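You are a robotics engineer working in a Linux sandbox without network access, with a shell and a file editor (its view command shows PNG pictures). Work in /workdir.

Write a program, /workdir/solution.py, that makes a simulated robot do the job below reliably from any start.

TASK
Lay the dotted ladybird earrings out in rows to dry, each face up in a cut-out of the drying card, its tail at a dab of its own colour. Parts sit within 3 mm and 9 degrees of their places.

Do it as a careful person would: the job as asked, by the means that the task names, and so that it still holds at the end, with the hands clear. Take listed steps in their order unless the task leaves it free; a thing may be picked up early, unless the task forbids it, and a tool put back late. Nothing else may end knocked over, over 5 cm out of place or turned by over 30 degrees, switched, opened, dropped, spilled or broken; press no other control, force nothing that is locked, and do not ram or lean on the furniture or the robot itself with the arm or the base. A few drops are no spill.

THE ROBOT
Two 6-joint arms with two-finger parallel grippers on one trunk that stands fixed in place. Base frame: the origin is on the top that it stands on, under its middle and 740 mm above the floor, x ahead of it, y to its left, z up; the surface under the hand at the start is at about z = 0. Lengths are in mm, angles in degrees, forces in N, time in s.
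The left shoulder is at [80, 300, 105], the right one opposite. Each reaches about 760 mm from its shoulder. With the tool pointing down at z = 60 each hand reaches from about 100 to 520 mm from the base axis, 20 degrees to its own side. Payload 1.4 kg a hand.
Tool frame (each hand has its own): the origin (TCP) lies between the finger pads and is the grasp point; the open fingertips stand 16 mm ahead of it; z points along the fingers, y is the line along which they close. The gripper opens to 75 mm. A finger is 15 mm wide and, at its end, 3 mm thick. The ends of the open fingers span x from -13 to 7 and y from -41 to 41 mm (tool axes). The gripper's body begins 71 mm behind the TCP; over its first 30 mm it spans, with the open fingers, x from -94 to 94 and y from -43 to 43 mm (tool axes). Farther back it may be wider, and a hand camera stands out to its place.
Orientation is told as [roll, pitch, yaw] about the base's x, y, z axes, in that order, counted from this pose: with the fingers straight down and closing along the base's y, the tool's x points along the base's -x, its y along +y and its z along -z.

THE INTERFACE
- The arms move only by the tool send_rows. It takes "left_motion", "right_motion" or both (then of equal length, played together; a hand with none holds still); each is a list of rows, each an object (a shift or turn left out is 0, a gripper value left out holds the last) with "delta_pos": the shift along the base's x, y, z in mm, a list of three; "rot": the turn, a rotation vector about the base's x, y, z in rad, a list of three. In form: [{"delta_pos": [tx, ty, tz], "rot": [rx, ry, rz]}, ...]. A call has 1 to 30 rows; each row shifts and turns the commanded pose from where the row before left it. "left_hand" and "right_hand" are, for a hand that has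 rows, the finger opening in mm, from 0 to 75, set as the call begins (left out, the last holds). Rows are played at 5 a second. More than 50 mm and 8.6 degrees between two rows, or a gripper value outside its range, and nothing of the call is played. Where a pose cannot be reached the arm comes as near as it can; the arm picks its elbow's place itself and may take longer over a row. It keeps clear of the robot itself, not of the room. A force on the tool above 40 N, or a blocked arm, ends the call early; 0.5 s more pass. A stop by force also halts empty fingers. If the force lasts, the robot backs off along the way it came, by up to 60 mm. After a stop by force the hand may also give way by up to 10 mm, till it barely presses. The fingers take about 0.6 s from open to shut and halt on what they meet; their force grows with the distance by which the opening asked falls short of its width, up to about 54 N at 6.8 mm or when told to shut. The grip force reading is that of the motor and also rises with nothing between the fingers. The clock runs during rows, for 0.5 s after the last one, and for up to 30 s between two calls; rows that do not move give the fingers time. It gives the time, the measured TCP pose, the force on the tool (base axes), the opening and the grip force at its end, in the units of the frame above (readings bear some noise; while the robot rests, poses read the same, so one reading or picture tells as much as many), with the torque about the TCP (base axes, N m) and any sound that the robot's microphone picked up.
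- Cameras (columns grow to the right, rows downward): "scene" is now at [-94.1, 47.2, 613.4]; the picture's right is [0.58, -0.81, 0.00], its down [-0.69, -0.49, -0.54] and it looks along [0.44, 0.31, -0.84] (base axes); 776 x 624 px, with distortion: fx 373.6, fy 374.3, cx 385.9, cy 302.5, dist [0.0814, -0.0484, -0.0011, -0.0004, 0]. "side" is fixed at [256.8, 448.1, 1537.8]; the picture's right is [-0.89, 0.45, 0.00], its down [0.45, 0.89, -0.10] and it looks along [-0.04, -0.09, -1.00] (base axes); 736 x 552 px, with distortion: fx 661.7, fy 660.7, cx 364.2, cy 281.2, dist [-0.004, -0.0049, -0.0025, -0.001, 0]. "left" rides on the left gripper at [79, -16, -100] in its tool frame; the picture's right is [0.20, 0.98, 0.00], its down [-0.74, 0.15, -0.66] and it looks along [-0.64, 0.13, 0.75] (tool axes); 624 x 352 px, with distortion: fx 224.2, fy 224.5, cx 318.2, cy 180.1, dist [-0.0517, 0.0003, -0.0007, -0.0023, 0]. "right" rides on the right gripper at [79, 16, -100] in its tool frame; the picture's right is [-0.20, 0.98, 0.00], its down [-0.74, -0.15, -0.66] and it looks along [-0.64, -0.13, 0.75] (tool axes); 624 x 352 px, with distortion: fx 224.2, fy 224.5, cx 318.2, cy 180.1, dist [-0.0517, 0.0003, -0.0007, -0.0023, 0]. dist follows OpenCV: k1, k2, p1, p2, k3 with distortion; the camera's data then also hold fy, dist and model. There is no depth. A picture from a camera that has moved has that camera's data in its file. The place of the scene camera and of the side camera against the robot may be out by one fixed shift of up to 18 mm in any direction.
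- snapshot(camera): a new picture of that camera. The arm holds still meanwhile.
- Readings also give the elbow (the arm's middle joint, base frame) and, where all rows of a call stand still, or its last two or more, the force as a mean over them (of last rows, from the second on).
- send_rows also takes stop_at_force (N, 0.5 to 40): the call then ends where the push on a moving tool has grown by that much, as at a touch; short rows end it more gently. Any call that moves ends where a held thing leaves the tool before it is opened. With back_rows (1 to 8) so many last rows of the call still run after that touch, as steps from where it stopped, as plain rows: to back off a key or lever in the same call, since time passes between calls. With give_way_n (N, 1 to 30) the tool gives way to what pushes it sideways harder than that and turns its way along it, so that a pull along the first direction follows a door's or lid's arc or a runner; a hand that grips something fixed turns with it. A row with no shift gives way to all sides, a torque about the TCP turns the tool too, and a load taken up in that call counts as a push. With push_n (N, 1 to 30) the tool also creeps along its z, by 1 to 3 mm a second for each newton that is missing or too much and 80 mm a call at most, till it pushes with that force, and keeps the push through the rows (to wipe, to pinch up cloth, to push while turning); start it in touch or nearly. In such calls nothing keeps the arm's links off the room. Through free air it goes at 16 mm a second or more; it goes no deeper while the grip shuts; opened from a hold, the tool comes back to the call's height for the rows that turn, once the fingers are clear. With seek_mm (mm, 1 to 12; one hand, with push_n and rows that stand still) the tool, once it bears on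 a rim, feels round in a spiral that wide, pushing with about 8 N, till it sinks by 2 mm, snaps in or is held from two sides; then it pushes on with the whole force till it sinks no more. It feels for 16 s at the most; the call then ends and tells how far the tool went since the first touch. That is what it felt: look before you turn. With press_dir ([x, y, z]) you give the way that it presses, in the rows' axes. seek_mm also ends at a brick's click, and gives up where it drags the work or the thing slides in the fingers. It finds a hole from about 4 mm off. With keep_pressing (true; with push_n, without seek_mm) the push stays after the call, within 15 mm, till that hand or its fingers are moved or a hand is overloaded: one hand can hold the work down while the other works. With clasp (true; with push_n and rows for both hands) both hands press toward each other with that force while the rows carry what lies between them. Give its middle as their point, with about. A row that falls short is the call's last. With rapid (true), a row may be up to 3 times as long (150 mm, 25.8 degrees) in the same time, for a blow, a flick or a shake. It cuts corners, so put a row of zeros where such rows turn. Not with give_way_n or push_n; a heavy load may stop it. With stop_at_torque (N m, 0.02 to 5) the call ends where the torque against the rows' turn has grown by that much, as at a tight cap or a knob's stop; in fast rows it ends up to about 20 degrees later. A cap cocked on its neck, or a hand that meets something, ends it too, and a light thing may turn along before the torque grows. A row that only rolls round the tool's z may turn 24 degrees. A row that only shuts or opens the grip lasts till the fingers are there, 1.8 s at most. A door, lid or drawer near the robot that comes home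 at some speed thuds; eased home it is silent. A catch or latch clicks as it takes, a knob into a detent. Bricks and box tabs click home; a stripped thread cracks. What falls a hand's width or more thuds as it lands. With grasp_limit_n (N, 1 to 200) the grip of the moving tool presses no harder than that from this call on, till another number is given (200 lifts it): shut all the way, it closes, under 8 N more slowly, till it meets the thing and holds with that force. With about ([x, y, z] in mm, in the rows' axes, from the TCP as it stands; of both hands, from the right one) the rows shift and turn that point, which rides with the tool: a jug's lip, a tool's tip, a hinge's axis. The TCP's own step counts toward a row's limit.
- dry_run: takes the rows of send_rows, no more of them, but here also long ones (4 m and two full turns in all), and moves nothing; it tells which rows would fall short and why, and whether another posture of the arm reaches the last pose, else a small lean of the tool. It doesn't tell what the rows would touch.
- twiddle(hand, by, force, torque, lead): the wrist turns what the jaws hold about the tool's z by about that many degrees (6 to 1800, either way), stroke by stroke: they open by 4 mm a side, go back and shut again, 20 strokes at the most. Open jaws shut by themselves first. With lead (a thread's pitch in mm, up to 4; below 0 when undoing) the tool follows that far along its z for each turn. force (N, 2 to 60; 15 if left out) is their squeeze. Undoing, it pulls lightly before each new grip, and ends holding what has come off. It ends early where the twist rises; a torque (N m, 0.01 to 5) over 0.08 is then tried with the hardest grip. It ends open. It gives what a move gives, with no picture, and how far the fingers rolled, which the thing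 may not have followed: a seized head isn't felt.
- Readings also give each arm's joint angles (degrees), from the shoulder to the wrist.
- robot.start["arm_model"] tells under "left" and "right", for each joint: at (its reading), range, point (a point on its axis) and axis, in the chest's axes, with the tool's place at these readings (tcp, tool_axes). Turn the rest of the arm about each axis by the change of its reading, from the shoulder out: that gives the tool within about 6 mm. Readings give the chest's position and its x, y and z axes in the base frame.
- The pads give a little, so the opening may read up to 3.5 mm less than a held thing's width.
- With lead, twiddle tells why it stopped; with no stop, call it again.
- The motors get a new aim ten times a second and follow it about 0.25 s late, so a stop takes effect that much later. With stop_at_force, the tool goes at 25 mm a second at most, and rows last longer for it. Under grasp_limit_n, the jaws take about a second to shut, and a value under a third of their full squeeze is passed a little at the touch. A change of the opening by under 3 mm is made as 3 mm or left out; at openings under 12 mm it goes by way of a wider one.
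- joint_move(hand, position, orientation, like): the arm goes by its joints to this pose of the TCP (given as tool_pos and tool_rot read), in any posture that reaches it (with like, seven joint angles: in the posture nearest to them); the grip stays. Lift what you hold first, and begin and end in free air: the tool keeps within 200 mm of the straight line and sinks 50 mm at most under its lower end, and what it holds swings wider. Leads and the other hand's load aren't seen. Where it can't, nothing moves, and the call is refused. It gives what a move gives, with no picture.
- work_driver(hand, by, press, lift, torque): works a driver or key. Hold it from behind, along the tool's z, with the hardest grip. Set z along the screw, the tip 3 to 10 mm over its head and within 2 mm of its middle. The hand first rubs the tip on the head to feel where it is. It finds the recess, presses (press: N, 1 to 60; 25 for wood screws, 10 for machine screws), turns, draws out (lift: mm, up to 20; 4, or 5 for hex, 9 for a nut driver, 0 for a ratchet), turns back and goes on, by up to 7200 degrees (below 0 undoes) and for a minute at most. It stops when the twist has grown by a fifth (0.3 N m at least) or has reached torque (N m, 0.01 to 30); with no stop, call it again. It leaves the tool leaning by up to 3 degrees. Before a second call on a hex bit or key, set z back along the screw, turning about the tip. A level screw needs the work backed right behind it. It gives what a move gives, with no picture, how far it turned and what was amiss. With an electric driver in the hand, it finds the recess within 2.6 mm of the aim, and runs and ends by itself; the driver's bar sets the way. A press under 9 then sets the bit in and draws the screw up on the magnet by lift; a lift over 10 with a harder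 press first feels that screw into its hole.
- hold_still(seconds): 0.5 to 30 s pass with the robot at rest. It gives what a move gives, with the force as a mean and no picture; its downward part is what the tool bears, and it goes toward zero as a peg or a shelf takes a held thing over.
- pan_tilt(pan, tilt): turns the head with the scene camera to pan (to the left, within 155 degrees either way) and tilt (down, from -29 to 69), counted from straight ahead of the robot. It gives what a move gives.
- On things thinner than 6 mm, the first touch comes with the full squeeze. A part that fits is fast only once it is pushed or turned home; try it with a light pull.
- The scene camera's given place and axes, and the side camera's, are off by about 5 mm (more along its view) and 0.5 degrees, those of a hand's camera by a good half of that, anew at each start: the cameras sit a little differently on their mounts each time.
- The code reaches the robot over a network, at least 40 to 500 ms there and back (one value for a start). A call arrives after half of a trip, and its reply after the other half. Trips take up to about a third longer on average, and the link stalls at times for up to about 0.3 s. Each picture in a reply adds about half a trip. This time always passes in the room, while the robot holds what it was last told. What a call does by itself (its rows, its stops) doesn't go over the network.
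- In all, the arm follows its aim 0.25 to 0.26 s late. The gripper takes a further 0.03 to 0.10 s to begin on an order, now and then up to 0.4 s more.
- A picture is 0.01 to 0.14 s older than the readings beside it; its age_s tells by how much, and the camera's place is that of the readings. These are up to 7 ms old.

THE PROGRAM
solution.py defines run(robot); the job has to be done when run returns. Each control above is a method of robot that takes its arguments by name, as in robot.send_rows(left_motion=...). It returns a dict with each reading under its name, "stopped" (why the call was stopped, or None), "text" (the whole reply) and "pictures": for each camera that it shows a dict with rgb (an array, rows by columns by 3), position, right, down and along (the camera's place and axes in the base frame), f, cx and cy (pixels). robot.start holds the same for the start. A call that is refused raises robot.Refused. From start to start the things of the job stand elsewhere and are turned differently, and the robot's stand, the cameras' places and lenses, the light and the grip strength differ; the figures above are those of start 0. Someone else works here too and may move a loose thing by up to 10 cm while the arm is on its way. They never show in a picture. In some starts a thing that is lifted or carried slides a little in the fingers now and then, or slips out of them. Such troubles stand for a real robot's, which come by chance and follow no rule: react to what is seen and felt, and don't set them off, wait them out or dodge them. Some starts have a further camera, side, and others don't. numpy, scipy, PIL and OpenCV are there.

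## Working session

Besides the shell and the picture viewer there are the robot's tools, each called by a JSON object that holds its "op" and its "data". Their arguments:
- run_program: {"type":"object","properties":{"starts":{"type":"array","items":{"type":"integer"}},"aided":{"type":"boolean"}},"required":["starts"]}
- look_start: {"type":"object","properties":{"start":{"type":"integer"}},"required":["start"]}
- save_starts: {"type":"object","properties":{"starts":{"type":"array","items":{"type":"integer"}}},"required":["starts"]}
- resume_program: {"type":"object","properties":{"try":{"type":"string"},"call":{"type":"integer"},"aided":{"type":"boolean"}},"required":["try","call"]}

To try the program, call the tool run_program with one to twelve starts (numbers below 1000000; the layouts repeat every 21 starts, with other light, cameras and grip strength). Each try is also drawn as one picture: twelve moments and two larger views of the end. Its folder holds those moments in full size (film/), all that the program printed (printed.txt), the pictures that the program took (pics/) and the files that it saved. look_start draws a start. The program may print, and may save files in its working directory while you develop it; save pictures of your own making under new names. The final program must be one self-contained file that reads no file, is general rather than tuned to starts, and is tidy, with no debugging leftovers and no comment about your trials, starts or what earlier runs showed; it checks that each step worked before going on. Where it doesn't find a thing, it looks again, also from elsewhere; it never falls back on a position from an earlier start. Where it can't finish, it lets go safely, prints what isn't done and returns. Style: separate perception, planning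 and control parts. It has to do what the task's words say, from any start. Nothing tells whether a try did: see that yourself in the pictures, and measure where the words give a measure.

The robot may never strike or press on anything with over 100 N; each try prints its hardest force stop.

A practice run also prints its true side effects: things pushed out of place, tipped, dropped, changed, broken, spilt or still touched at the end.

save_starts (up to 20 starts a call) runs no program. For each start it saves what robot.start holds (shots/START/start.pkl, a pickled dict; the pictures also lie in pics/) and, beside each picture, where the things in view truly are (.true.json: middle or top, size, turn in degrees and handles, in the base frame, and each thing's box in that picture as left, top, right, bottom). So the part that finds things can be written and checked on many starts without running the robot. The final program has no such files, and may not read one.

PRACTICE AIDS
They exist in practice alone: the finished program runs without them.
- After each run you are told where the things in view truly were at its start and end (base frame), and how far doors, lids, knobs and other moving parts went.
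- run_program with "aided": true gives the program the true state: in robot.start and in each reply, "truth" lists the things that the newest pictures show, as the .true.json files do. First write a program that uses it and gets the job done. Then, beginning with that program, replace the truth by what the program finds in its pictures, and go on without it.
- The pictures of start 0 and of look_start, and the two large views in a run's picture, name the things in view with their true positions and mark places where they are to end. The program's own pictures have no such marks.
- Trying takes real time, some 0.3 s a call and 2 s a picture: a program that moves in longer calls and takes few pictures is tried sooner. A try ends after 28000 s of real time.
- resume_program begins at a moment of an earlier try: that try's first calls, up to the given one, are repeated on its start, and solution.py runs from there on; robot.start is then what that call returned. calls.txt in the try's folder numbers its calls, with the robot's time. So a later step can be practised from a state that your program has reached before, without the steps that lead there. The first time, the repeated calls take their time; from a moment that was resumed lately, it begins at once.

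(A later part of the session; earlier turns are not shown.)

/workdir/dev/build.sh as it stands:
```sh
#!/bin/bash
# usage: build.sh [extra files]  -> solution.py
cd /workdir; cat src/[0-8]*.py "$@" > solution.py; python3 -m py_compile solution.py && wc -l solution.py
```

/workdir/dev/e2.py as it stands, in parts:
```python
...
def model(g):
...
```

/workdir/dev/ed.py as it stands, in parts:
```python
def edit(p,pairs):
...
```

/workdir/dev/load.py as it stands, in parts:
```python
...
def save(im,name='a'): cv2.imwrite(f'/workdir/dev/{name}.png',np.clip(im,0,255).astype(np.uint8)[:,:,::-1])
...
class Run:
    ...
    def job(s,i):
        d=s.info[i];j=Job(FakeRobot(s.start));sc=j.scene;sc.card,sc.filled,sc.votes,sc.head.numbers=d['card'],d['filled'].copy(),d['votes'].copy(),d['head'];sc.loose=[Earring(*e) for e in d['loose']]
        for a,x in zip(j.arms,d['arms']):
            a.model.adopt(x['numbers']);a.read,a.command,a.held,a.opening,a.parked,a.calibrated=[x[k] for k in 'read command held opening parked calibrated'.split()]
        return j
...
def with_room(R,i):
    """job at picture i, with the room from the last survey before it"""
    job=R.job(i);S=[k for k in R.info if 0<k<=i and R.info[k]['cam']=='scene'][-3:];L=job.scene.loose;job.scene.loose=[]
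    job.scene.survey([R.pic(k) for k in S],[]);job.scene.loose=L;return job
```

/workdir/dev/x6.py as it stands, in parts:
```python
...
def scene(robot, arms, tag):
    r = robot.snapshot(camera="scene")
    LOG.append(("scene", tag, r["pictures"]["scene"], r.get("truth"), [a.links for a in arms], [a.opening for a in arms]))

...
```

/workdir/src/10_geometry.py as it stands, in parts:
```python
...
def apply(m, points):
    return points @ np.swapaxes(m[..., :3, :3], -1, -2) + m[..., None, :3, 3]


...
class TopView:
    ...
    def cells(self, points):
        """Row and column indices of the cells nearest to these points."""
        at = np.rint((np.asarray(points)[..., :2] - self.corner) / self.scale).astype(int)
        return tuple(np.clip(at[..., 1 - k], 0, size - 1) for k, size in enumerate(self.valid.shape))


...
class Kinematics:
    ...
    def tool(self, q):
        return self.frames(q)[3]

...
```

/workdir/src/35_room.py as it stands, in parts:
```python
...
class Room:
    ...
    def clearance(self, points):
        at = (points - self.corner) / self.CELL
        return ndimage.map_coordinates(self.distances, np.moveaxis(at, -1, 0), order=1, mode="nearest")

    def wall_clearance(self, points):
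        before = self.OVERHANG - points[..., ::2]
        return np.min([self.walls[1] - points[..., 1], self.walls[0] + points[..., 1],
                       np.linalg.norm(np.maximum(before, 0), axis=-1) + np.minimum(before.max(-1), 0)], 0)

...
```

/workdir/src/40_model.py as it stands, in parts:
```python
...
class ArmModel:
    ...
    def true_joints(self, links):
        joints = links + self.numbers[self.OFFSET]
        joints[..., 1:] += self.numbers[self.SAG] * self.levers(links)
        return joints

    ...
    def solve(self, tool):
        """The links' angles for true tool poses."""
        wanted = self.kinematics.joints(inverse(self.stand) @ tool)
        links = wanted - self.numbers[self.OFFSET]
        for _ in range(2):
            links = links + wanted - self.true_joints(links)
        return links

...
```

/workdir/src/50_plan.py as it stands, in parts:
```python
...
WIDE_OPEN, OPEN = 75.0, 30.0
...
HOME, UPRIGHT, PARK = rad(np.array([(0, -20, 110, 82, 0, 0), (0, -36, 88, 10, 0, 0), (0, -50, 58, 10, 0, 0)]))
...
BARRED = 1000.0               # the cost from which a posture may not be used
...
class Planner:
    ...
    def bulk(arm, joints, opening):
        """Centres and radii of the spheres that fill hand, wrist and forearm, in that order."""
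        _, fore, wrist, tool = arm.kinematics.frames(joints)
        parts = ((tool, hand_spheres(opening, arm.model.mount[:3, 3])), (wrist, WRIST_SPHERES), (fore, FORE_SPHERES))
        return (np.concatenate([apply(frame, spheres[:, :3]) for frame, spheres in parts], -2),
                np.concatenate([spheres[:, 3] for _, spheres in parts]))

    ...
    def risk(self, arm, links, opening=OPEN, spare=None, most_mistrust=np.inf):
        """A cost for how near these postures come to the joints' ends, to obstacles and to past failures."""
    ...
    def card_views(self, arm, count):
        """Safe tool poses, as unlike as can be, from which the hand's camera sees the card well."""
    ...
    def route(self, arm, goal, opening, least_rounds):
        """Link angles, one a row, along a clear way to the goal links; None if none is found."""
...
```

```bash
cd /workdir; grep -n "joint_move\|pan_tilt" runs/027_start137/calls.txt | cut -c1-160 | tail -30; tail -40 runs/027_start137/calls.txt | cut -c1-160; cat dev/trace.py
```

```text
4:4 11.7 s joint_move
8:8 23.7 s joint_move
9:9 25.2 s pan_tilt
11:11 27.0 s pan_tilt
13:13 28.8 s pan_tilt
15:15 34.3 s joint_move
53:53 98.0 s joint_move
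54:54 100.2 s pan_tilt
56:56 102.1 s pan_tilt
58:58 103.9 s pan_tilt
60:60 108.7 s joint_move
272:272 412.9 s joint_move
273:273 415.2 s pan_tilt
275:275 417.0 s pan_tilt
277:277 418.8 s pan_tilt
279:279 423.1 s joint_move
3292 5380.4 s snapshot
3293 5381.8 s dry_run
3294 5388.2 s send_rows
3295 5388.3 s snapshot
3296 5388.8 s dry_run
3297 5394.4 s send_rows
3298 5394.5 s snapshot
3299 5395.5 s dry_run
3300 5402.1 s send_rows
3301 5402.1 s snapshot
3302 5402.7 s dry_run
3303 5407.1 s send_rows
3304 5407.1 s snapshot
3305 5407.5 s dry_run
3306 5410.8 s send_rows
3307 5410.8 s snapshot
3308 5411.3 s dry_run
3309 5416.7 s send_rows
3310 5416.8 s snapshot
3311 5417.4 s dry_run
3312 5421.8 s send_rows
3313 5421.8 s snapshot
3314 5422.4 s dry_run
3315 5428.4 s send_rows
3316 5428.4 s snapshot
3317 5429.4 s dry_run
3318 5435.9 s send_rows
3319 5436.0 s snapshot
3320 5437.1 s dry_run
3321 5443.4 s send_rows
3322 5443.5 s snapshot
3323 5444.9 s dry_run
3324 5450.1 s send_rows
3325 5450.2 s snapshot
3326 5450.9 s dry_run
3327 5456.1 s send_rows
3328 5456.2 s snapshot
3329 5457.6 s dry_run
3330 5463.6 s send_rows
3331 5463.7 s snapshot


# ---- development only ----
import pickle, time, traceback
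np.set_printoptions(suppress=True, linewidth=190, precision=2)
LOG, TR, T0, ST = [], open("trace.txt", "w"), time.time(), dict(call=0, pic=0, t=0, depth=0, truth=None, job=None)
KK = np.array([1, 1, 1, 57.3, 57.3, 57.3])
def tr(*a):
    print("%4d p%3d %5.0fs" % (ST["call"], ST["pic"], ST["t"]), " " * ST["depth"], *a, file=TR, flush=True)
def fp(m): return "(%.0f %.0f %.0f %.0f°)" % (*m[:3, 3], np.degrees(yaw_of(m)))
def show(x):
    if isinstance(x, Arm): return x.hand
    if isinstance(x, Earring): return "%s%s%s h%d" % (COLOURS[x.colour], fp(x.place), "c" * x.checked, x.handled)
    if isinstance(x, EarringFit): return "fit p%.2f s%.2f c%d" % (x.pattern, x.score, x.colour)
    if isinstance(x, Transfer):
        m = x.grasp[:3, :3] @ TOOL_DOWN
        return "T[%s %s(%.0f,%.0f) cost %.1f slot %s spot %s]" % (x.arm.hand, "DRAG" if x.dragged else "g", np.degrees(np.arctan2(-m[0, 1], m[1, 1])), np.degrees(np.arctan2(-m[2, 0], m[2, 2])), x.cost, x.slot, x.spot is not None and fp(x.spot))
    if isinstance(x, np.ndarray) and x.shape == (4, 4): return fp(x)
    if isinstance(x, Picture): return "pic"
    if isinstance(x, float): return "%.2f" % x
    if isinstance(x, Exception): return repr(x)
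    if isinstance(x, (list, tuple)) and len(x) < 6: return "[" + ",".join(show(y) for y in x) + "]"
    return str(x)[:60] if not callable(x) else "fn"
def wrap(owner, name, before=True, after=False):
    f = getattr(owner, name) if owner else globals()[name]
    def g(*a, **k):
        args = a[1:] if owner else a
        if before: tr(name, *map(show, args))
        ST["depth"] += 1; t = time.process_time()
        try: r = f(*a, **k)
        except Exception as e:
            tr("!", name, repr(e)); raise
        finally: ST["depth"] -= 1
        if after: tr(name, "->", show(r), "%.1fs" % (time.process_time() - t))
        return r
    if owner: setattr(owner, name, g)
    else: globals()[name] = g
for n in "survey inspect pick drag seat put_down empty_hand search check_card calibrate lay_out look_round".split(): wrap(Job, n)
wrap(Planner, "transfer", False, True)
_is = Scene.is_seated
def is_(self, p, card, slot):
    r = _is(self, p, card, slot); tr("is_seated ->", r, "slot", slot, "par %.2f %.2f" % self.parallax(slot), np.array(self.sightings[slot][-1:])); return r
Scene.is_seated = is_
_scan = Scene.scan
def scan(self, p, place):
    n = len(self.loose); _scan(self, p, place); tr("scan", place.round(), [show(e) for e in self.loose[n:]])
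Scene.scan = scan
_fe = Scene.find_earring
def fe(self, p, e):
    t = time.process_time(); r = _fe(self, p, e); tr("find_earring ->", r, show(e), "%.1fs" % (time.process_time() - t)); return r
Scene.find_earring = fe
_settle = Arm.settle
def settle(self, aim, tol, tries):
    ms = []
    def aim2():
        grip, goal = aim(); ms.append(self.miss(self.links, grip, goal)); return grip, goal
    try: return _settle(self, aim2, tol, tries)
    finally:
        LOG.append(("settle", ST["call"], ms))
        if ms: tr("settle", len(ms) - 1, ms[0] * KK, ms[-1] * KK)
Arm.settle = settle
_held = fit_held
def fit_held(p, mount, held, colour):
    r = _held(p, mount, held, colour); d = None if r is None else pose_step(inverse(held) @ r) * KK
    LOG.append(("held", ST["pic"], held, r))
    if d is None or abs(d[:2]).max() > .6 or abs(d[5]) > 2: tr("held change", d)
    return r
_cal = ArmModel.calibrate
def cal(self, views, card, tips=None):
    r = _cal(self, views, card, tips)
    if tips is not None: tr("cal", r, (self.numbers - self.USUAL) / self.SPREAD); LOG.append(("cal", ST["pic"], views, card, tips, self.numbers))
    return r
ArmModel.calibrate = cal
_sv = Scene.survey
def sv(self, pics, extra):
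    _sv(self, pics, extra); tr("card", fp(self.card), "dabs", "".join("rygw?"[d] for d in self.dabs), "walls", np.array(self.room.walls), "loose", len(self.loose), " ".join("%s%.0f,%.0f" % ("rygw"[e.colour], *e.place[:2, 3]) for e in self.loose))
Scene.survey = sv
_bal = Scene.balance
def bal(self, p, cam):
    _bal(self, p, cam); job = ST["job"]
    LOG.append(("pic", ST["pic"], dict(call=ST["call"], cam=cam, pose=p.pose, read_pose=p.read_pose, neutral=p.neutral, focal=p.focal, centre=p.centre, dist=p.dist, card=self.card, filled=self.filled.copy(), votes=self.votes.copy(), head=self.head.numbers,
        loose=[(e.place, e.colour, e.checked, e.handled) for e in self.loose], truth=ST["truth"],
        arms=[dict(read=a.read, command=a.command, numbers=a.model.numbers, held=a.held, opening=a.opening, parked=a.parked, calibrated=a.calibrated) for a in job.arms])))
Scene.balance = bal
_init = Job.__init__
def init(self, robot): ST["job"] = self; _init(self, robot)
Job.__init__ = init
CAP = 1200
class Proxy:
    def __init__(self, robot): self.robot, self.start, self.Refused = robot, robot.start, robot.Refused; ST["truth"] = robot.start.get("truth")
    def __getattr__(self, name):
        def call(**k):
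            if ST["call"] > CAP: raise KeyboardInterrupt("cap")
            r = getattr(self.robot, name)(**k); ST["call"] += 1; ST["t"] = r.get("t", ST["t"])
            if r.get("pictures"): ST["pic"] += 1; ST["truth"] = r.get("truth")
            if r.get("stopped") or "out of reach" in r["text"] or "fall short" in r["text"]: tr("REPLY", name, r["text"] if name == "dry_run" else (r.get("stopped"), [l for l in r["text"].split("\n") if "force" in l or "reach" in l]))
            if name == "send_rows": LOG.append(("move", ST["call"], {a: b for a, b in r.items() if a not in ("text", "truth", "pictures")}, [a.command for a in ST["job"].arms]))
            if "sound" in r["text"] or "heard" in r["text"]: tr("SOUND", [l for l in r["text"].split("\n") if "sound" in l or "heard" in l])
            return r
        return call
_run = run
def run(robot):
    LOG.append(("start", robot.start))
    try: _run(Proxy(robot))
    except BaseException: tr(traceback.format_exc()); print(traceback.format_exc()[-400:] if ST["call"] <= CAP else "CAP")
    finally:
        pickle.dump(LOG, open("log.pkl", "wb")); t = open("trace.txt").read()
        print("calls", ST["call"], "pics", ST["pic"], "real %.0f s" % (time.time() - T0), "cpu %.0f" % time.process_time(), {k: t.count(" " + k + " ") for k in ("pick", "drag", "seat", "put_down", "empty_hand", "search", "calibrate")})
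```

```bash
cd /workdir; sed -n '255,332p' runs/027_start137/calls.txt | awk '{printf "%s:%s ", $1, $4}'; echo; awk '{print $4}' runs/027_start137/calls.txt | sort | uniq -c; sed -i 's/^CAP = .*/CAP = 620/' dev/trace.py; dev/build.sh dev/trace.py; md5sum solution.py
```

```text
255:snapshot 256:dry_run 257:send_rows 258:snapshot 259:send_rows 260:snapshot 261:send_rows 262:snapshot 263:send_rows 264:send_rows 265:snapshot 266:dry_run 267:send_rows 268:snapshot 269:dry_run 270:send_rows 271:send_rows 272:joint_move 273:pan_tilt 274:snapshot 275:pan_tilt 276:snapshot 277:pan_tilt 278:snapshot 279:joint_move 280:send_rows 281:dry_run 282:send_rows 283:send_rows 284:snapshot 285:dry_run 286:send_rows 287:snapshot 288:dry_run 289:send_rows 290:snapshot 291:dry_run 292:send_rows 293:snapshot 294:dry_run 295:send_rows 296:snapshot 297:dry_run 298:send_rows 299:snapshot 300:dry_run 301:send_rows 302:snapshot 303:dry_run 304:send_rows 305:snapshot 306:dry_run 307:send_rows 308:snapshot 309:dry_run 310:send_rows 311:snapshot 312:dry_run 313:send_rows 314:snapshot 315:dry_run 316:send_rows 317:send_rows 318:snapshot 319:dry_run 320:send_rows 321:snapshot 322:dry_run 323:send_rows 324:snapshot 325:dry_run 326:send_rows 327:snapshot 328:dry_run 329:send_rows 330:snapshot 331:dry_run 332:send_rows 
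   1038 dry_run
      7 joint_move
      9 pan_tilt
   1209 send_rows
   1068 snapshot
2327 solution.py
ba370b801f6f0ec63a2bce198e320015  solution.py
```

{"op": "run_program", "data": {"starts": [137]}}

```text
start 137: the program ran to its end; ended at 902 s after 621 calls; force stops 0; side effects: none; picture: runs/028_start137/film.png
truly, at the start (base frame, mm): drying card middle [275.0, 160.0, 6.0], turned -90.0 degrees; red ladybird earring middle [276.0, -53.0, 5.0], turned -146.0 degrees; red ladybird earring middle [30.0, -146.0, 5.0], turned -134.0 degrees; yellow ladybird earring middle [221.0, 418.0, 5.0], turned -175.0 degrees; yellow ladybird earring middle [164.0, 393.0, 5.0], turned 162.0 degrees; green ladybird earring middle [93.0, -31.0, 5.0], turned -126.0 degrees; green ladybird earring middle [180.0, 510.0, 5.0], turned 73.0 degrees; white ladybird earring middle [458.0, -64.0, 5.0], turned 74.0 degrees; white ladybird earring middle [373.0, 487.0, 5.0], turned 76.0 degrees; green ladybird earring middle [442.0, -185.0, 5.0], turned -66.0 degrees; green ladybird earring middle [127.0, 239.0, 5.0], turned 146.0 degrees; white ladybird earring middle [263.0, -178.0, 5.0], turned 98.0 degrees; white ladybird earring middle [321.0, 367.0, 5.0], turned 103.0 degrees; red ladybird earring middle [355.0, -149.0, 5.0], turned -44.0 degrees; red ladybird earring middle [359.0, -66.0, 5.0], turned -134.0 degrees; yellow ladybird earring middle [437.0, 259.0, 5.0], turned 122.0 degrees
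truly, at the end (base frame, mm): drying card middle [275.0, 160.0, 6.0], turned -90.0 degrees; red ladybird earring middle [246.0, 142.0, 13.0], turned -90.0 degrees; red ladybird earring middle [323.0, 286.0, 13.0], turned -89.0 degrees; yellow ladybird earring middle [245.0, 70.0, 13.0], turned -89.0 degrees; yellow ladybird earring middle [164.0, 393.0, 5.0], turned 162.0 degrees; green ladybird earring middle [138.0, 45.0, 5.0], turned -120.0 degrees; green ladybird earring middle [180.0, 510.0, 5.0], turned 73.0 degrees; white ladybird earring middle [458.0, -64.0, 5.0], turned 74.0 degrees; white ladybird earring middle [373.0, 487.0, 5.0], turned 76.0 degrees; green ladybird earring middle [442.0, -185.0, 5.0], turned -66.0 degrees; green ladybird earring middle [127.0, 239.0, 5.0], turned 146.0 degrees; white ladybird earring middle [263.0, -178.0, 5.0], turned 98.0 degrees; white ladybird earring middle [321.0, 367.0, 5.0], turned 103.0 degrees; red ladybird earring middle [323.0, 250.0, 13.0], turned -90.0 degrees; red ladybird earring middle [245.0, 106.0, 13.0], turned -89.0 degrees; yellow ladybird earring middle [246.0, 34.0, 13.0], turned -89.0 degrees
CAP
calls 621 pics 194 real 608 s cpu 45 {'pick': 8, 'drag': 0, 'seat': 7, 'put_down': 1, 'empty_hand': 16, 'search': 4, 'calibrate': 22}
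```

```bash
cd /workdir; sed -n '/ 2[5-9][0-9] p/,$p' runs/028_start137/trace.txt | cut -c1-220 | head -150
```

```text
 253 p 76   372s   seat left yellow(448 274 0 -148°) h1 15
 264 p 80   386s    settle 2 [-1.    0.48  1.9   0.34 -0.55 -0.01] [ 0.37 -0.24 -0.5   0.28 -0.69 -0.02]
 267 p 81   390s    is_seated -> True slot 15 par 0.00 0.00 [[ 0.12  0.12 14.47  0.3 ]]
 267 p 81   390s   inspect yellow(310 -270 0 0°) h0
 267 p 81   390s    survey
 271 p 81   401s     look_round
 277 p 84   407s     card (277 171 10 0°) dabs rryyggwwggwwrryy walls [430. 635.] loose 13 w388,495 g252,-350 g252,-272 g435,-180 g138,260 r285,-312 g195,518 g88,-12 y310,-270 w338,380 w475,-58 w280,-168 g132,62
 277 p 84   407s    calibrate right
 313 p 95   462s     cal [0.33 0.96 1.18 0.38 0.54 0.73 1.03 0.68 0.69 0.59] [-0.27  0.35  0.4  -1.43 -0.55 -0.71 -1.26 -0.02  0.05  0.06  0.15 -0.04 -0.12  0.05 -0.91 -0.35  0.01 -0.78  0.72  0.22 -0.34 -1.96  0.41 -0.1
 313 p 95   462s     survey
 313 p 95   462s      ! survey Unreachable('no clear way was found')
 313 p 95   462s     ! calibrate Unreachable('no clear way was found')
 313 p 95   462s    ! inspect Unreachable('no clear way was found')
 313 p 95   462s   empty_hand right yellow(310 -270 0 0°) h1
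 313 p 95   462s   inspect yellow(310 -270 0 0°) h1
 313 p 95   462s    calibrate right
 347 p106   508s     cal [0.39 0.65 0.3  0.83 0.28 0.35 0.86 0.87 1.1  1.17 0.79] [-0.15  0.21  0.68 -1.45 -0.54 -0.65 -0.75 -0.35  0.14 -0.39 -0.07 -0.02 -0.47 -0.42 -0.81 -0.07  0.12 -0.67  0.68  0.28 -0.61 -1.96  0.38
 347 p106   508s     survey
 347 p106   508s      ! survey Unreachable('no clear way was found')
 347 p106   508s     ! calibrate Unreachable('no clear way was found')
 347 p106   508s    ! inspect Unreachable('no clear way was found')
 347 p106   508s   empty_hand right yellow(310 -270 0 0°) h2
 347 p106   508s   inspect yellow(310 -270 0 0°) h2
 347 p106   508s    calibrate right
 378 p116   557s     cal [0.77 0.51 0.81 1.19 0.74 1.51 1.27 0.73 0.46 0.9 ] [-0.14  0.5   0.52 -1.33 -0.54 -0.67 -1.69 -0.71  0.71 -0.22  0.63 -0.04  0.03 -0.73 -0.35  1.04  0.07 -0.61  0.82 -0.61  0.31 -2.31  0.43 -0.2
 378 p116   557s     survey
 378 p116   557s      ! survey Unreachable('no clear way was found')
 378 p116   557s     ! calibrate Unreachable('no clear way was found')
 378 p116   557s    ! inspect Unreachable('no clear way was found')
 378 p116   557s   empty_hand right yellow(310 -270 0 0°) h3
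 378 p116   557s   inspect yellow(310 -270 0 0°) h3
 378 p116   557s    calibrate right
 412 p127   604s     cal [0.65 0.55 0.74 0.5  0.36 0.87 1.19 0.97 1.27 0.45] [-0.16 -0.3   0.6  -1.35 -0.56 -0.65 -0.34  0.09  0.18 -0.41  0.29  0.03 -0.04 -0.33 -1.03 -0.04  0.03 -0.62  0.7  -0.31 -0.81 -1.99  0.43 -0.1
 412 p127   604s     survey
 412 p127   604s      ! survey Unreachable('no clear way was found')
 412 p127   604s     ! calibrate Unreachable('no clear way was found')
 412 p127   604s    ! inspect Unreachable('no clear way was found')
 412 p127   604s   empty_hand right yellow(310 -270 0 0°) h4
 412 p127   604s   inspect yellow(310 -270 0 0°) h4
 412 p127   604s    calibrate right
 446 p138   655s     cal [0.65 0.28 0.43 0.69 0.14 1.47 0.63 1.88 0.7  0.63 1.32] [-0.18 -0.16  0.49 -1.31 -0.55 -0.64 -1.04 -0.07  0.18 -0.1   0.01  0.3  -0.25 -0.31 -1.3  -0.79  0.07 -0.65  0.73 -0.32 -0.67 -1.84  0.41
 446 p138   655s     survey
 446 p138   655s      ! survey Unreachable('no clear way was found')
 446 p138   655s     ! calibrate Unreachable('no clear way was found')
 446 p138   655s    ! inspect Unreachable('no clear way was found')
 446 p138   655s   empty_hand right yellow(310 -270 0 0°) h5
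 446 p138   655s   inspect yellow(310 -270 0 0°) h5
 446 p138   655s    calibrate right
 480 p149   701s     cal [0.62 1.09 1.12 0.55 1.11 1.19 0.39 1.93 1.41 0.62 0.76] [-0.17 -0.01  0.53 -1.36 -0.51 -0.67 -1.01 -0.51  0.31 -0.35  0.01 -0.03 -0.27 -0.47 -0.34  0.01  0.02 -0.7   0.76 -0.4  -0.46 -1.77  0.39
 480 p149   701s     survey
 480 p149   701s      ! survey Unreachable('no clear way was found')
 480 p149   701s     ! calibrate Unreachable('no clear way was found')
 480 p149   701s    ! inspect Unreachable('no clear way was found')
 480 p149   701s   empty_hand right yellow(310 -270 0 0°) h6
 480 p149   701s   inspect yellow(310 -270 0 0°) h6
 480 p149   701s    calibrate right
 514 p160   750s     cal [0.38 1.1  0.57 0.69 0.51 0.5  0.67 1.07 0.82 0.37 0.3 ] [-0.15 -0.2   0.88 -1.42 -0.55 -0.63 -1.87  0.13 -0.13  0.27  0.52  0.34  0.   -1.05 -0.53 -0.51  0.08 -0.65  0.7  -0.03 -0.66 -1.89  0.41
 514 p160   750s     survey
 514 p160   750s      ! survey Unreachable('no clear way was found')
 514 p160   750s     ! calibrate Unreachable('no clear way was found')
 514 p160   750s    ! inspect Unreachable('no clear way was found')
 514 p160   750s   empty_hand right yellow(310 -270 0 0°) h7
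 514 p160   750s   inspect yellow(310 -270 0 0°) h7
 514 p160   750s    calibrate right
 548 p171   796s     cal [0.34 0.61 0.72 1.15 0.46 1.03 0.99 0.76 1.72 0.87 0.55] [-0.09  0.37  0.38 -1.32 -0.53 -0.67 -1.47  0.34 -0.05 -0.22  0.28  0.07 -0.35 -0.49 -1.04  0.28 -0.01 -0.6   0.7  -0.39 -0.25 -2.09  0.45
 548 p171   796s     survey
 548 p171   796s      ! survey Unreachable('no clear way was found')
 548 p171   796s     ! calibrate Unreachable('no clear way was found')
 548 p171   796s    ! inspect Unreachable('no clear way was found')
 548 p171   796s   empty_hand right yellow(310 -270 0 0°) h8
 548 p171   796s   inspect yellow(310 -270 0 0°) h8
 548 p171   796s    calibrate right
 582 p182   845s     cal [0.42 0.75 0.82 0.61 0.75 0.76 0.62 0.79 0.87 0.36 0.57] [-0.13 -0.02  0.41 -1.31 -0.56 -0.62 -0.88 -0.13  0.14 -0.06  0.03 -0.04  0.06  0.03 -1.23 -0.23  0.12 -0.58  0.74 -0.45 -0.38 -2.17  0.43
 582 p182   845s     survey
 582 p182   845s      ! survey Unreachable('no clear way was found')
 582 p182   845s     ! calibrate Unreachable('no clear way was found')
 582 p182   845s    ! inspect Unreachable('no clear way was found')
 582 p182   845s   empty_hand right yellow(310 -270 0 0°) h9
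 582 p182   845s   inspect yellow(310 -270 0 0°) h9
 582 p182   845s    calibrate right
 613 p192   889s     cal [1.04 0.4  0.98 0.34 0.43 0.49 1.31 0.79 1.71 0.47] [-0.11 -0.18  0.24 -1.26 -0.55 -0.62 -0.71  0.11 -0.11  0.13  0.08 -0.19  0.16 -0.45 -1.02  0.22 -0.02 -0.59  0.67 -0.77 -0.59 -2.    0.42 -0.0
 613 p192   889s     survey
 613 p192   889s      ! survey Unreachable('no clear way was found')
 613 p192   889s     ! calibrate Unreachable('no clear way was found')
 613 p192   889s    ! inspect Unreachable('no clear way was found')
 613 p192   889s   empty_hand right yellow(310 -270 0 0°) h10
 613 p192   889s   search 1
 613 p192   889s    survey
 613 p192   889s     ! survey Unreachable('no clear way was found')
 613 p192   889s    ! search Unreachable('no clear way was found')
 613 p192   889s   empty_hand right None
 613 p192   889s   search 1
 613 p192   889s    survey
 613 p192   889s     ! survey Unreachable('no clear way was found')
 613 p192   889s    ! search Unreachable('no clear way was found')
 613 p192   889s   empty_hand right None
 613 p192   889s  lay_out 2
 613 p192   889s   inspect green(138 260 0 0°) h0
 613 p192   889s    survey
 613 p192   889s     ! survey Unreachable('no clear way was found')
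 613 p192   889s    ! inspect Unreachable('no clear way was found')
 613 p192   889s   empty_hand right green(138 260 0 0°) h1
 613 p192   889s   inspect green(138 260 0 0°) h1
 613 p192   889s    survey
 613 p192   889s     ! survey Unreachable('no clear way was found')
 613 p192   889s    ! inspect Unreachable('no clear way was found')
 613 p192   889s   empty_hand right green(138 260 0 0°) h2
 613 p192   889s   inspect green(138 260 0 0°) h2
 613 p192   889s    survey
 613 p192   889s     ! survey Unreachable('no clear way was found')
 613 p192   889s    ! inspect Unreachable('no clear way was found')
 613 p192   889s   empty_hand right green(138 260 0 0°) h3
 613 p192   889s   inspect green(138 260 0 0°) h3
 613 p192   889s    survey
 613 p192   889s     ! survey Unreachable('no clear way was found')
 613 p192   889s    ! inspect Unreachable('no clear way was found')
 613 p192   889s   empty_hand right green(138 260 0 0°) h4
 613 p192   889s   inspect green(252 -272 0 0°) h0
 613 p192   889s    calibrate right
 621 p194   902s  Traceback (most recent call last):
  File "solution.py", line 2323, in run
    try: _run(Proxy(robot))
         ~~~~^^^^^^^^^^^^^^
  File "solution.py", line 2215, in run
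    job.work()
    ~~~~~~~~^^
  File "solution.py", line 2190, in work
    self.lay_out(colour)
    ~~~~~~~~~~~~^^^^^^^^
  File "solution.py", line 2249, in g
    try: r = f(*a, **k)
             ~^^^^^^^^^
  File "solution.py", line 2149, in lay_out
    self.attempt(self.handle, earring, earring=earring)
    ~~~~~~~~~~~~^^^^^^^^^^^^^^^^^^^^^^^^^^^^^^^^^^^^^^^
  File "solution.py", line 2106, in attempt
    step(*arguments)
    ~~~~^^^^^^^^^^^^
  File "solution.py", line 2067, in handle
    return self.inspect(earring)
           ~~~~~~~~~~~~^^^^^^^^^
  File "solution.py", line 2249, in g
    try: r = f(*a, **k)
             ~^^^^^^^^^
  File "solution.py", line 1887, in inspect
    _, picture = self.look_at(earring.place[:3, 3], heights)
                 ~~~~~~~~~~~~^^^^^^^^^^^^^^^^^^^^^^^^^^^^^^^
  File "solution.py", line 1879, in look_at
    self.use(arm)
    ~~~~~~~~^^^^^
```

```bash
cd /workdir; cat src/35_room.py; cat dev/load.py; grep " card " runs/028_start137/trace.txt | cut -c1-120
```

```text
# ======================================================================================
# Perception: the table and what stands on it
# ======================================================================================

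TABLE_MIDDLE, TABLE_HALF = np.array([300.0, 0.0]), np.array([420.0, 930.0])


def robot_cover(camera, capsules, bases, margin=14.0):
    """A test of which points, given in the frame of a camera at this pose, the robot hides."""
    spheres = [(centre, radius) for a, b, radius in capsules
               for centre in apply(inverse(camera), np.linspace(a, b, int(np.linalg.norm(b - a) / radius) + 2))]

    def hidden(points):
        rays = points / np.linalg.norm(points, axis=-1, keepdims=True)
        places = apply(camera, points)
        behind = np.zeros(points.shape[:-1], bool)
        for centre, radius in spheres:
            if centre @ centre > (2 * radius + margin) ** 2:
                behind |= rays @ centre > np.sqrt(centre @ centre - (radius + margin) ** 2)
        for base in bases:
            behind |= to_box(places[..., :2] - base[:2], PLATE_HALF) < margin
        return behind

    return hidden


def table_colour(picture, card=None):
    """The colour of the bare table in a picture, beside the card if that is known; None if none shows."""
    points = np.mgrid[0:440:10, -800:800:10, 0:1].reshape(3, -1).T.astype(float)
    if card is not None:
        points = points[to_box(apply(inverse(card), points)[:, :2], CARD_HALF) > 15]
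    seen = apply(inverse(picture.pose), points)
    seen = seen[picture.shows(seen)]
    seen = seen[np.argsort(np.linalg.norm(seen, axis=1))[:max(400, len(seen) // 2)]]
    return np.median(sample(picture.rgb, picture.pixels(seen)), 0) if len(seen) > 30 else None


def paints(rgb):
    """How much white-balanced colours look red, yellow and green; about 1 for a match."""
    red, green, blue = np.moveaxis(rgb, -1, 0)
    excess = np.stack([(red - 1.45 * np.maximum(green, blue)) / 0.35, (np.minimum(red, 1.25 * green) - 2 * blue) / 0.3,
                       (green - np.maximum(red, blue)) / 0.3], -1)
    return np.clip(excess / (rgb.max(-1, keepdims=True) + 0.15), 0, 1.3)


def find_spots(top):
    """Places in a top view that look like an earring's body, with their colours, the clearest first."""
    radius = round(19 / top.scale)
    ring = disk(radius) - np.pad(disk(radius - 1), 1)
    ground = ndimage.percentile_filter(top.blurred(top.rgb[..., 1], 2.0), 88, footprint=ring)
    coloured = paints(top.rgb)
    strengths = np.dstack([top.blurred(coloured, 4.5) - 1.3 * top.blurred(coloured, 18.0),
                           2.5 * (top.blurred(top.rgb.min(-1), 3.5) / np.maximum(ground, 0.5) - 1)])
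    strength = np.where(ndimage.binary_erosion(top.valid, disk(4 / top.scale)), strengths.max(-1), 0)
    peaks = (strength == cv2.dilate(strength, disk(14 / top.scale))) & (strength > 0.24)
    order = np.argsort(-strength[peaks])
    return list(zip(top.points[peaks][order], strengths[peaks].argmax(-1)[order]))


def lies_on_table(top, place):
    """Whether bare table surrounds this place."""
    ring = top.cells(place + 21 * axis_turn(2, np.arange(24) * np.pi / 12)[:, :, 0])
    rgb = top.rgb[ring][top.valid[ring]]
    level = rgb.mean(-1) + 1e-3
    plain = (np.abs(rgb / level[:, None] - 1).max(-1) < 0.14) & (level > 0.55) & (level < 1.4)
    return len(rgb) > 6 and plain.mean() > 0.65


def distances_from(solid):
    """For each cell of a stack of layers, the distance in cells from the nearest solid one."""
    level = np.array([cv2.distanceTransform(np.uint8(~layer), cv2.DIST_L2, cv2.DIST_MASK_PRECISE).clip(0, 1e4) ** 2
                      for layer in solid])
    heights = np.arange(len(solid), dtype=np.float32)[:, None, None]
    return np.sqrt([(level + (heights - height) ** 2).min(0) for height in heights])


class Room:
    """How far points are from all that may stand up from the table, as the scene camera saw it.

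    Whatever isn't bare table is taken to rise as high as it can without hiding bare table behind it.
    Overhangs can't be told from one viewpoint, so the far upper part of the room counts as wall.
    """

    CELL, HEIGHT = 8.0, 720.0
    OVERHANG = np.array([470.0, 350.0])

    def __init__(self, top, eye, card, spots):
        self.walls = [self.find_wall(top, side) for side in (-1, 1)]
        self.top, self.taken = top, self.find_taken(top, card, spots)
        self.corner = np.r_[top.corner, 0.0]
        floor = top.corner + self.CELL * np.dstack(np.indices(np.ceil(2 * TABLE_HALF / self.CELL).astype(int)))

        def backed(height):
            shadows = eye[:2] + (floor - eye[:2]) * eye[2] / max(eye[2] - height, 1.0)
            return self.taken[top.cells(shadows)] | (np.abs(shadows - TABLE_MIDDLE) > TABLE_HALF).any(-1)

        solid = np.logical_and.accumulate([backed(height) for height in np.arange(0, self.HEIGHT, self.CELL)])
        self.distances = self.CELL * np.moveaxis(distances_from(solid) - distances_from(~solid) + solid - 0.5, 0, -1)

    @staticmethod
    def find_wall(top, side):
        """How far to this side a straight edge runs along the whole table."""
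        light = np.log(top.blurred(top.rgb.mean(-1), 2.5) + 0.04)
        usable = ndimage.binary_erosion(top.valid, iterations=3) & (top.points[..., 0] < 620)
        drop = np.where(usable, side * (np.roll(light, 1, 0) - np.roll(light, -1, 0)), 0)
        drop = ndimage.maximum_filter1d(drop, 3, 0)
        y = side * top.points[:, 0, 1]
        edge = ((drop > 0.06).sum(1) > np.maximum(0.6 * usable.sum(1), 150 / top.scale)) & (y > 380)
        return y[edge].min() + top.scale if edge.any() else np.inf

    def find_taken(self, top, card, spots):
        """The cells of the top view that are cut off from the bare table round the card."""
        light = np.log(top.blurred(top.rgb, 2.0) + 0.08)
        slopes = np.hypot(*np.gradient(light, top.scale, axis=(0, 1))).max(-1)
        seam = ndimage.maximum_filter(top.source, 5) != ndimage.minimum_filter(top.source, 5)
        level = top.rgb.mean(-1)
        marks = top.valid & ((slopes > 0.03) & ~seam | (np.ptp(light, axis=-1) > 0.35) | (level < 0.45))
        from_card = to_box(apply(inverse(card), top.points)[..., :2], CARD_HALF)
        marks &= from_card > 20
        for place in spots:
            marks &= np.linalg.norm(top.points[..., :2] - place[:2], axis=-1) > 22
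        parts, _ = ndimage.label(cv2.dilate(marks.astype(np.uint8), disk(4 / top.scale)))
        large = [max(r.stop - r.start, c.stop - c.start) * top.scale > 55 for r, c in ndimage.find_objects(parts)]
        marks &= np.r_[False, large][parts]
        x, y = top.points[..., 0], top.points[..., 1]
        marks |= ~top.valid & (x > 260)
        within = (y > -self.walls[0]) & (y < self.walls[1]) & (x > -40)
        gap = disk(18 / top.scale)
        parts, _ = ndimage.label(within & (cv2.dilate(marks.astype(np.uint8), gap) == 0))
        free = np.isin(parts, parts[(from_card < 0) & (parts > 0)])
        return (cv2.dilate(free.astype(np.uint8), gap) == 0) & within

    def clearance(self, points):
        at = (points - self.corner) / self.CELL
        return ndimage.map_coordinates(self.distances, np.moveaxis(at, -1, 0), order=1, mode="nearest")

    def wall_clearance(self, points):
        before = self.OVERHANG - points[..., ::2]
        return np.min([self.walls[1] - points[..., 1], self.walls[0] + points[..., 1],
                       np.linalg.norm(np.maximum(before, 0), axis=-1) + np.minimum(before.max(-1), 0)], 0)

    def is_table(self, points):
        return ~self.taken[self.top.cells(points)] & (self.wall_clearance(points) > 10) & (points[..., 0] > -90)
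import glob,pickle,json,sys,time
for f in sorted(glob.glob('/workdir/src/[0-8]*.py')): exec(compile(open(f).read(),f,'exec'))
np.set_printoptions(suppress=True,linewidth=190,precision=2)
deg=np.degrees
def start_of(s): return pickle.load(open(f'/workdir/shots/{s}/start.pkl','rb'))
def truth_of(s):
    th={}
    for f in glob.glob(f'/workdir/shots/{s}/pics/*.true.json'):
        for t in json.load(open(f))['things']: th[(t['name'],tuple(t['centre']))]=t
    return list(th.values())
def save(im,name='a'): cv2.imwrite(f'/workdir/dev/{name}.png',np.clip(im,0,255).astype(np.uint8)[:,:,::-1])
def grid(ims,n):
    ims=list(ims)
    while len(ims)%n: ims.append(ims[0]*0)
    return np.vstack([np.hstack(ims[i:i+n]) for i in range(0,len(ims),n)])
def draw_fit(p,seen,size=200,txt='',mm=32):
    c=apply(seen,np.array([[9,0,3.]]));at=p.pixels(c)[0];r=mm*p.focal[0]/c[0,2];k=size/(2*r)
    M=np.array([[k,0,size/2-k*at[0]],[0,k,size/2-k*at[1]]]);im=np.ascontiguousarray(np.clip(cv2.warpAffine(p.rgb,M,(size,size),flags=cv2.INTER_CUBIC),0,255).astype(np.uint8))
    for P,col in((np.array([(x,s*y,8.5) for x,y,_,_ in MARKS[:3] for s in(-1,1)]),(0,255,255)),(HOOK,(0,80,255)),(np.array([[8.4,0,7.]]),(255,0,255))):
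        for u in p.pixels(apply(seen,P))*k+M[:,2]:cv2.circle(im,tuple(int(v) for v in u*16),16,col,-1,cv2.LINE_AA,4)
    for i,t in enumerate(txt.split('\n')):cv2.putText(im,t,(2,11+12*i),0,.38,(255,255,0))
    return im
def log_of(run): return pickle.load(open(glob.glob(f'/workdir/runs/{run}/log.pkl')[0] if glob.glob(f'/workdir/runs/{run}/log.pkl') else glob.glob(f'/workdir/runs/{run}*/log.pkl')[0],'rb'))
def pic_of(l):
    p=Picture.__new__(Picture);p.rgb=l[3].astype('f');p.focal,p.centre,p.dist,p.read_pose,p.pose=l[4:9];p.tool,p.mount,p.opening,p.tag=l[9],l[10],l[11],l[2];return p
class FakeRobot:
    def __init__(s,st): s.start=st
class Run:
    def __init__(s,name):
        s.dir=(glob.glob(f'/workdir/runs/{name}') or sorted(glob.glob(f'/workdir/runs/{name}*')))[0];s.log=pickle.load(open(s.dir+'/log.pkl','rb'));s.start=s.log[0][1]
        s.files=sorted((f for f in glob.glob(s.dir+'/pics/*.png') if not f.split('/')[-1].startswith('000_')),key=lambda f:int(f.split('/')[-1].split('_')[0]))
        s.info={l[1]:l[2] for l in s.log if l[0]=='pic'};s.trace=open(s.dir+'/trace.txt').read().split('\n')
    def job(s,i):
        d=s.info[i];j=Job(FakeRobot(s.start));sc=j.scene;sc.card,sc.filled,sc.votes,sc.head.numbers=d['card'],d['filled'].copy(),d['votes'].copy(),d['head'];sc.loose=[Earring(*e) for e in d['loose']]
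        for a,x in zip(j.arms,d['arms']):
            a.model.adopt(x['numbers']);a.read,a.command,a.held,a.opening,a.parked,a.calibrated=[x[k] for k in 'read command held opening parked calibrated'.split()]
        return j
    def pic(s,i):
        d=s.info[i];p=Picture.__new__(Picture);f=s.files[i-1] if i else s.dir+'/pics/000_scene.png';assert d['cam'] in f.split('/')[-1],(f,d['cam'])
        p.rgb=cv2.imread(f)[:,:,::-1].astype('f');p.focal,p.centre,p.dist,p.read_pose,p.pose,p.neutral=[d[k] for k in 'focal centre dist read_pose pose neutral'.split()];j=s.job(i);p.job=j;p.cam=d['cam'];p.truth=d['truth'];p.i=i
        if d['cam']=='scene':
            p.hidden=robot_cover(p.pose,[MAST]+[c for a in j.arms for c in arm_capsules(a.kinematics,a.links)],[a.kinematics.base for a in j.arms])
        else:
            p.arm=j.arms[d['cam']=='right'];p.hidden=hand_cover(p.arm.model.mount,p.arm.opening)
        return p
    def at(s,word): return [(int(l[6:].split()[0]),l) for l in s.trace if word in l and l[5:6]=='p']
def label(im,t):
    im=np.ascontiguousarray(np.clip(im,0,255).astype(np.uint8));cv2.putText(im,str(t),(3,14),0,.5,(255,255,0));return im
def true_card(T):
    c=[t for t in T or [] if 'card' in t['name']];return flat_pose(*c[0]['centre'][:2],rad(c[0]['yaw']+90),CARD_TOP) if c else None
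def true_ears(T):
    return [(flat_pose(*t['centre'][:2],rad(t['yaw']+90),t['centre'][2]-5)@pose(place=(-11,0,0)),COLOURS.index(t['name'].split()[0]),t) for t in T or [] if 'lady' in t['name']]
def set_pic(o):
    p=Picture.__new__(Picture);p.rgb=o['rgb'].astype('f');p.focal,p.centre,p.dist=o['lens'];p.pose,p.read_pose,p.neutral=o['pose'],o['read_pose'],o['neutral'];p.hidden=hand_cover(o['mount'],o['opening']);return p
def load_sets(pat='*'): return [o for f in sorted(glob.glob(f'/workdir/dev/sets/{pat}.pkl')) for o in pickle.load(open(f,'rb'))]
def with_room(R,i):
    """job at picture i, with the room from the last survey before it"""
    job=R.job(i);S=[k for k in R.info if 0<k<=i and R.info[k]['cam']=='scene'][-3:];L=job.scene.loose;job.scene.loose=[]
    job.scene.survey([R.pic(k) for k in S],[]);job.scene.loose=L;return job
  14 p  3    28s   card (277 170 10 -0°) dabs rryyggwwggwwrryy walls [427.5 635. ] loose 19 w388,495 g252,-350 g252,-272
  59 p 17   101s    card (277 170 10 -0°) dabs rryyggwwggwwrryy walls [430. 635.] loose 19 w388,495 g252,-350 g252,-272 
 277 p 84   407s     card (277 171 10 0°) dabs rryyggwwggwwrryy walls [430. 635.] loose 13 w388,495 g252,-350 g252,-272 
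```

```bash
cd /workdir/dev; cat > n1.py <<'E'
from load import *
R=Run('028_start137');job=with_room(R,95);pl=job.planner;arm=job.arms[1];room=job.scene.room
print(room.walls)
for a in job.arms:
  for name,L in (('HOME',HOME),('UP',UPRIGHT),('PARK',PARK)):
    c,r=pl.bulk(a,a.model.true_joints(L[None]),OPEN);c=apply(a.model.stand,c)
    print(a.hand,name,'cal',a.calibrated,'tool',a.model.tool(L)[:3,3],'wall',(room.wall_clearance(c)-r).min(),'room',(room.clearance(c)-r).min(),'risk',pl.risk(a,L[None]))
top=room.top
im=np.clip(top.rgb*170,0,255);im2=im.copy();im2[room.taken]=im2[room.taken]*.5+(120,0,0)
for s,w in zip((-1,1),room.walls):
    if np.isfinite(w):
        r=top.cells(np.array([[0,s*w,0.]]))[0][0];im2[r]=(0,255,255)
save(np.vstack([np.rot90(im),np.rot90(im2)]).repeat(1,0))
print(im.shape)
E
python3 n1.py
```

```text
[np.float64(430.0), np.float64(635.0)]
left HOME cal True tool [225.32 308.81 167.04] wall 118.2632175652835 room 132.7156982421875 risk [1.78]
left UP cal True tool [323.87 308.89 577.74] wall 129.50921201041479 room 143.5260467529297 risk [0.]
left PARK cal True tool [-23.26 307.01 729.72] wall 269.53624642018013 room 294.989501953125 risk [0.]
right HOME cal False tool [ 226.15 -287.08  167.93] wall 87.56048410763759 room -13.350852012634277 risk [1059.45]
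right UP cal False tool [ 290.61 -285.36  604.73] wall 87.92868236379871 room 211.59239196777344 risk [0.]
right PARK cal False tool [ -71.69 -281.66  744.03] wall 88.06478462699994 room 250.2686767578125 risk [0.]
(745, 337, 3)
```

View /workdir/dev/a.png

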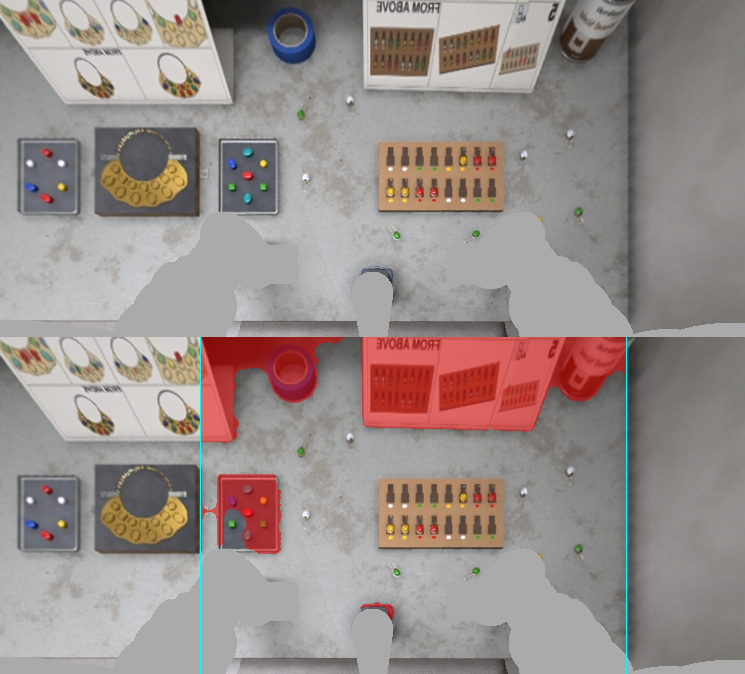

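```bash
cd /workdir/dev; cp -r ../src old/src_v10; cat > e30.py <<'E'
from ed import edit
edit('50_plan',[
('''        """Link angles, one a row, along a clear way to the goal links; None if none is found."""
''','''        """Link angles, one a row, along a clear way to the goal links; None if none is found.

        The arm has come from HOME, so that is free whatever the map of the room makes of it.
        """
'''),
('''        end_risks = self.risk(arm, ends, opening, most_mistrust=18)
        if not end_risks[1] < BARRED:
            return None
        allowed = np.interp(np.arange(1, 31), (0, 8, 22, 30), (min(end_risks[0], 2 * BARRED), 0, 0, end_risks[1]))
        allowed[:4] = min(end_risks[0], 2 * BARRED)
''','''        first_risk, last_risk = np.fmin(self.risk(arm, ends, opening, most_mistrust=18), 2 * BARRED)
        if last_risk >= BARRED and goal is not HOME:
            return None
        allowed = np.interp(np.arange(1, 31), (0, 8, 22, 30), (first_risk, 0, 0, last_risk))
        allowed[:4], allowed[-4:] = first_risk, last_risk
''')])
E
cat ed.py; python3 e30.py; cat > n2.py <<'E'
from load import *
import os
runs=sorted(d.split('/')[-2] for d in glob.glob('/workdir/runs/02[3468]*/log.pkl'))
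seen=set()
for name in runs[::-1]:
    s=int(name.split('start')[1])
    if s%21 in seen: continue
    try:
        R=Run(name);S=[k for k in R.info if k>0 and R.info[k]['cam']=='scene']
        i=S[-1];job=with_room(R,i)
    except Exception as e: print(name,'x',repr(e)[:50]);continue
    seen.add(s%21);pl=job.planner;out=[]
    for a in job.arms:
        for cal in (False,True):
            a.calibrated=cal;a.held=None;r=pl.risk(a,HOME[None])[0];fails=0;n=0
            views=pl.card_views(a,6)
            for t in views:
                L=a.model.solve(t);a.read=a.command=L
                n+=1;fails+=all(pl.route(a,HOME,OPEN,k) is None for k in (0,3))
            out.append('%6.1f %d/%d'%(r,fails,n))
    print(name,s%21,np.array(job.scene.room.walls),out,flush=True)
print(sorted(set(range(21))-seen))
E
python3 n2.py
```

```text
def edit(p,pairs):
    p='/workdir/src/'+p;s=open(p).read()
    for a,b in pairs:
        if isinstance(a,tuple):
            i=s.index(a[0]);j=s.index(a[1],i) if a[1] else len(s);s=s[:i]+b+s[j:]
        else:
            assert s.count(a)==1,(p,a,s.count(a));s=s.replace(a,b)
    open(p,'w').write(s)
028_start137 11 [430. 635.] ['   1.8 0/6', '   1.8 0/6', '1050.0 6/6', '  19.1 0/6']
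026_start96 12 [385. 685.] ['   1.8 0/6', '   1.8 0/6', '  20.1 0/6', '   2.3 0/6']
026_start120 15 [ inf 430.] ['   1.8 0/6', '   1.8 0/6', '   1.8 0/6', '   1.8 0/6']
026_start107 2 [  inf 462.5] ['   1.8 0/6', '   1.8 0/6', '   4.1 0/6', '   1.8 0/6']
024_start62 20 [ inf 420.] ['   1.8 0/6', '   1.8 0/6', '   1.8 0/6', '   1.8 0/6']
024_start61 19 [  inf 427.5] ['   1.8 0/6', '   1.8 0/6', '   1.8 0/6', '   1.8 0/6']
024_start56 14 [ inf 820.] ['   1.8 0/6', '   1.8 0/6', '1108.8 6/6', '1059.1 6/6']
024_start52 10 [ inf 885.] ['   1.8 0/6', '   1.8 0/6', '1056.4 6/6', '  23.0 0/6']
024_start49 7 [842.5 817.5] ['   1.8 0/6', '   1.8 0/6', '1110.3 6/6', '1060.1 6/6']
024_start48 6 [ inf 435.] ['   1.8 0/6', '   1.8 0/6', '   1.8 0/6', '   1.8 0/6']
024_start46 4 [  inf 527.5] ['   1.8 0/6', '   1.8 0/6', '   1.8 0/6', '   1.8 0/6']
024_start45 3 [430.  632.5] ['   1.8 0/6', '   1.8 0/6', '1042.5 6/6', '  14.8 0/6']
024_start43 1 [  inf 527.5] ['   1.8 0/6', '   1.8 0/6', '   1.8 0/6', '   1.8 0/6']
023_start63 0 [845.  817.5] ['   1.8 0/6', '   1.8 0/6', '1108.8 6/6', '1059.1 6/6']
023_start38 17 [  inf 732.5] ['   1.8 0/6', '   1.8 0/6', '1046.0 6/6', '  16.8 0/6']
023_start37 16 [ inf 435.] ['   1.8 0/6', '   1.8 0/6', '   1.8 0/6', '   1.8 0/6']
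023_start34 13 [835.  827.5] ['   1.8 0/6', '   1.8 0/6', '1107.4 6/6', '1058.0 6/6']
023_start30 9 [897.5 762.5] ['   1.8 0/6', '   1.8 0/6', '1056.4 6/6', '  23.0 0/6']
023_start29 8 [ inf 425.] ['   1.8 0/6', '   1.8 0/6', '   1.8 0/6', '   1.8 0/6']
023_start26 5 [ inf 520.] ['   1.8 0/6', '   1.8 0/6', '   1.8 0/6', '   1.8 0/6']
[18]Traceback (most recent call last):
  File "/workdir/dev/e30.py", line 2, in <module>
    edit('50_plan',[
    ~~~~^^^^^^^^^^^^
    ('''        """Link angles, one a row, along a clear way to the goal links; None if none is found."""
    ^^^^^^^^^^^^^^^^^^^^^^^^^^^^^^^^^^^^^^^^^^^^^^^^^^^^^^^^^^^^^^^^^^^^^^^^^^^^^^^^^^^^^^^^^^^^^^^^^^^^^
    ...<14 lines>...
            allowed[:4], allowed[-4:] = first_risk, last_risk
            ^^^^^^^^^^^^^^^^^^^^^^^^^^^^^^^^^^^^^^^^^^^^^^^^^
    ''')])
    ^^^^^^
  File "/workdir/dev/ed.py", line 2, in edit
    p='/workdir/src/'+p;s=open(p).read()
                          ~~~~^^^
FileNotFoundError: [Errno 2] No such file or directory: '/workdir/src/50_plan'
```

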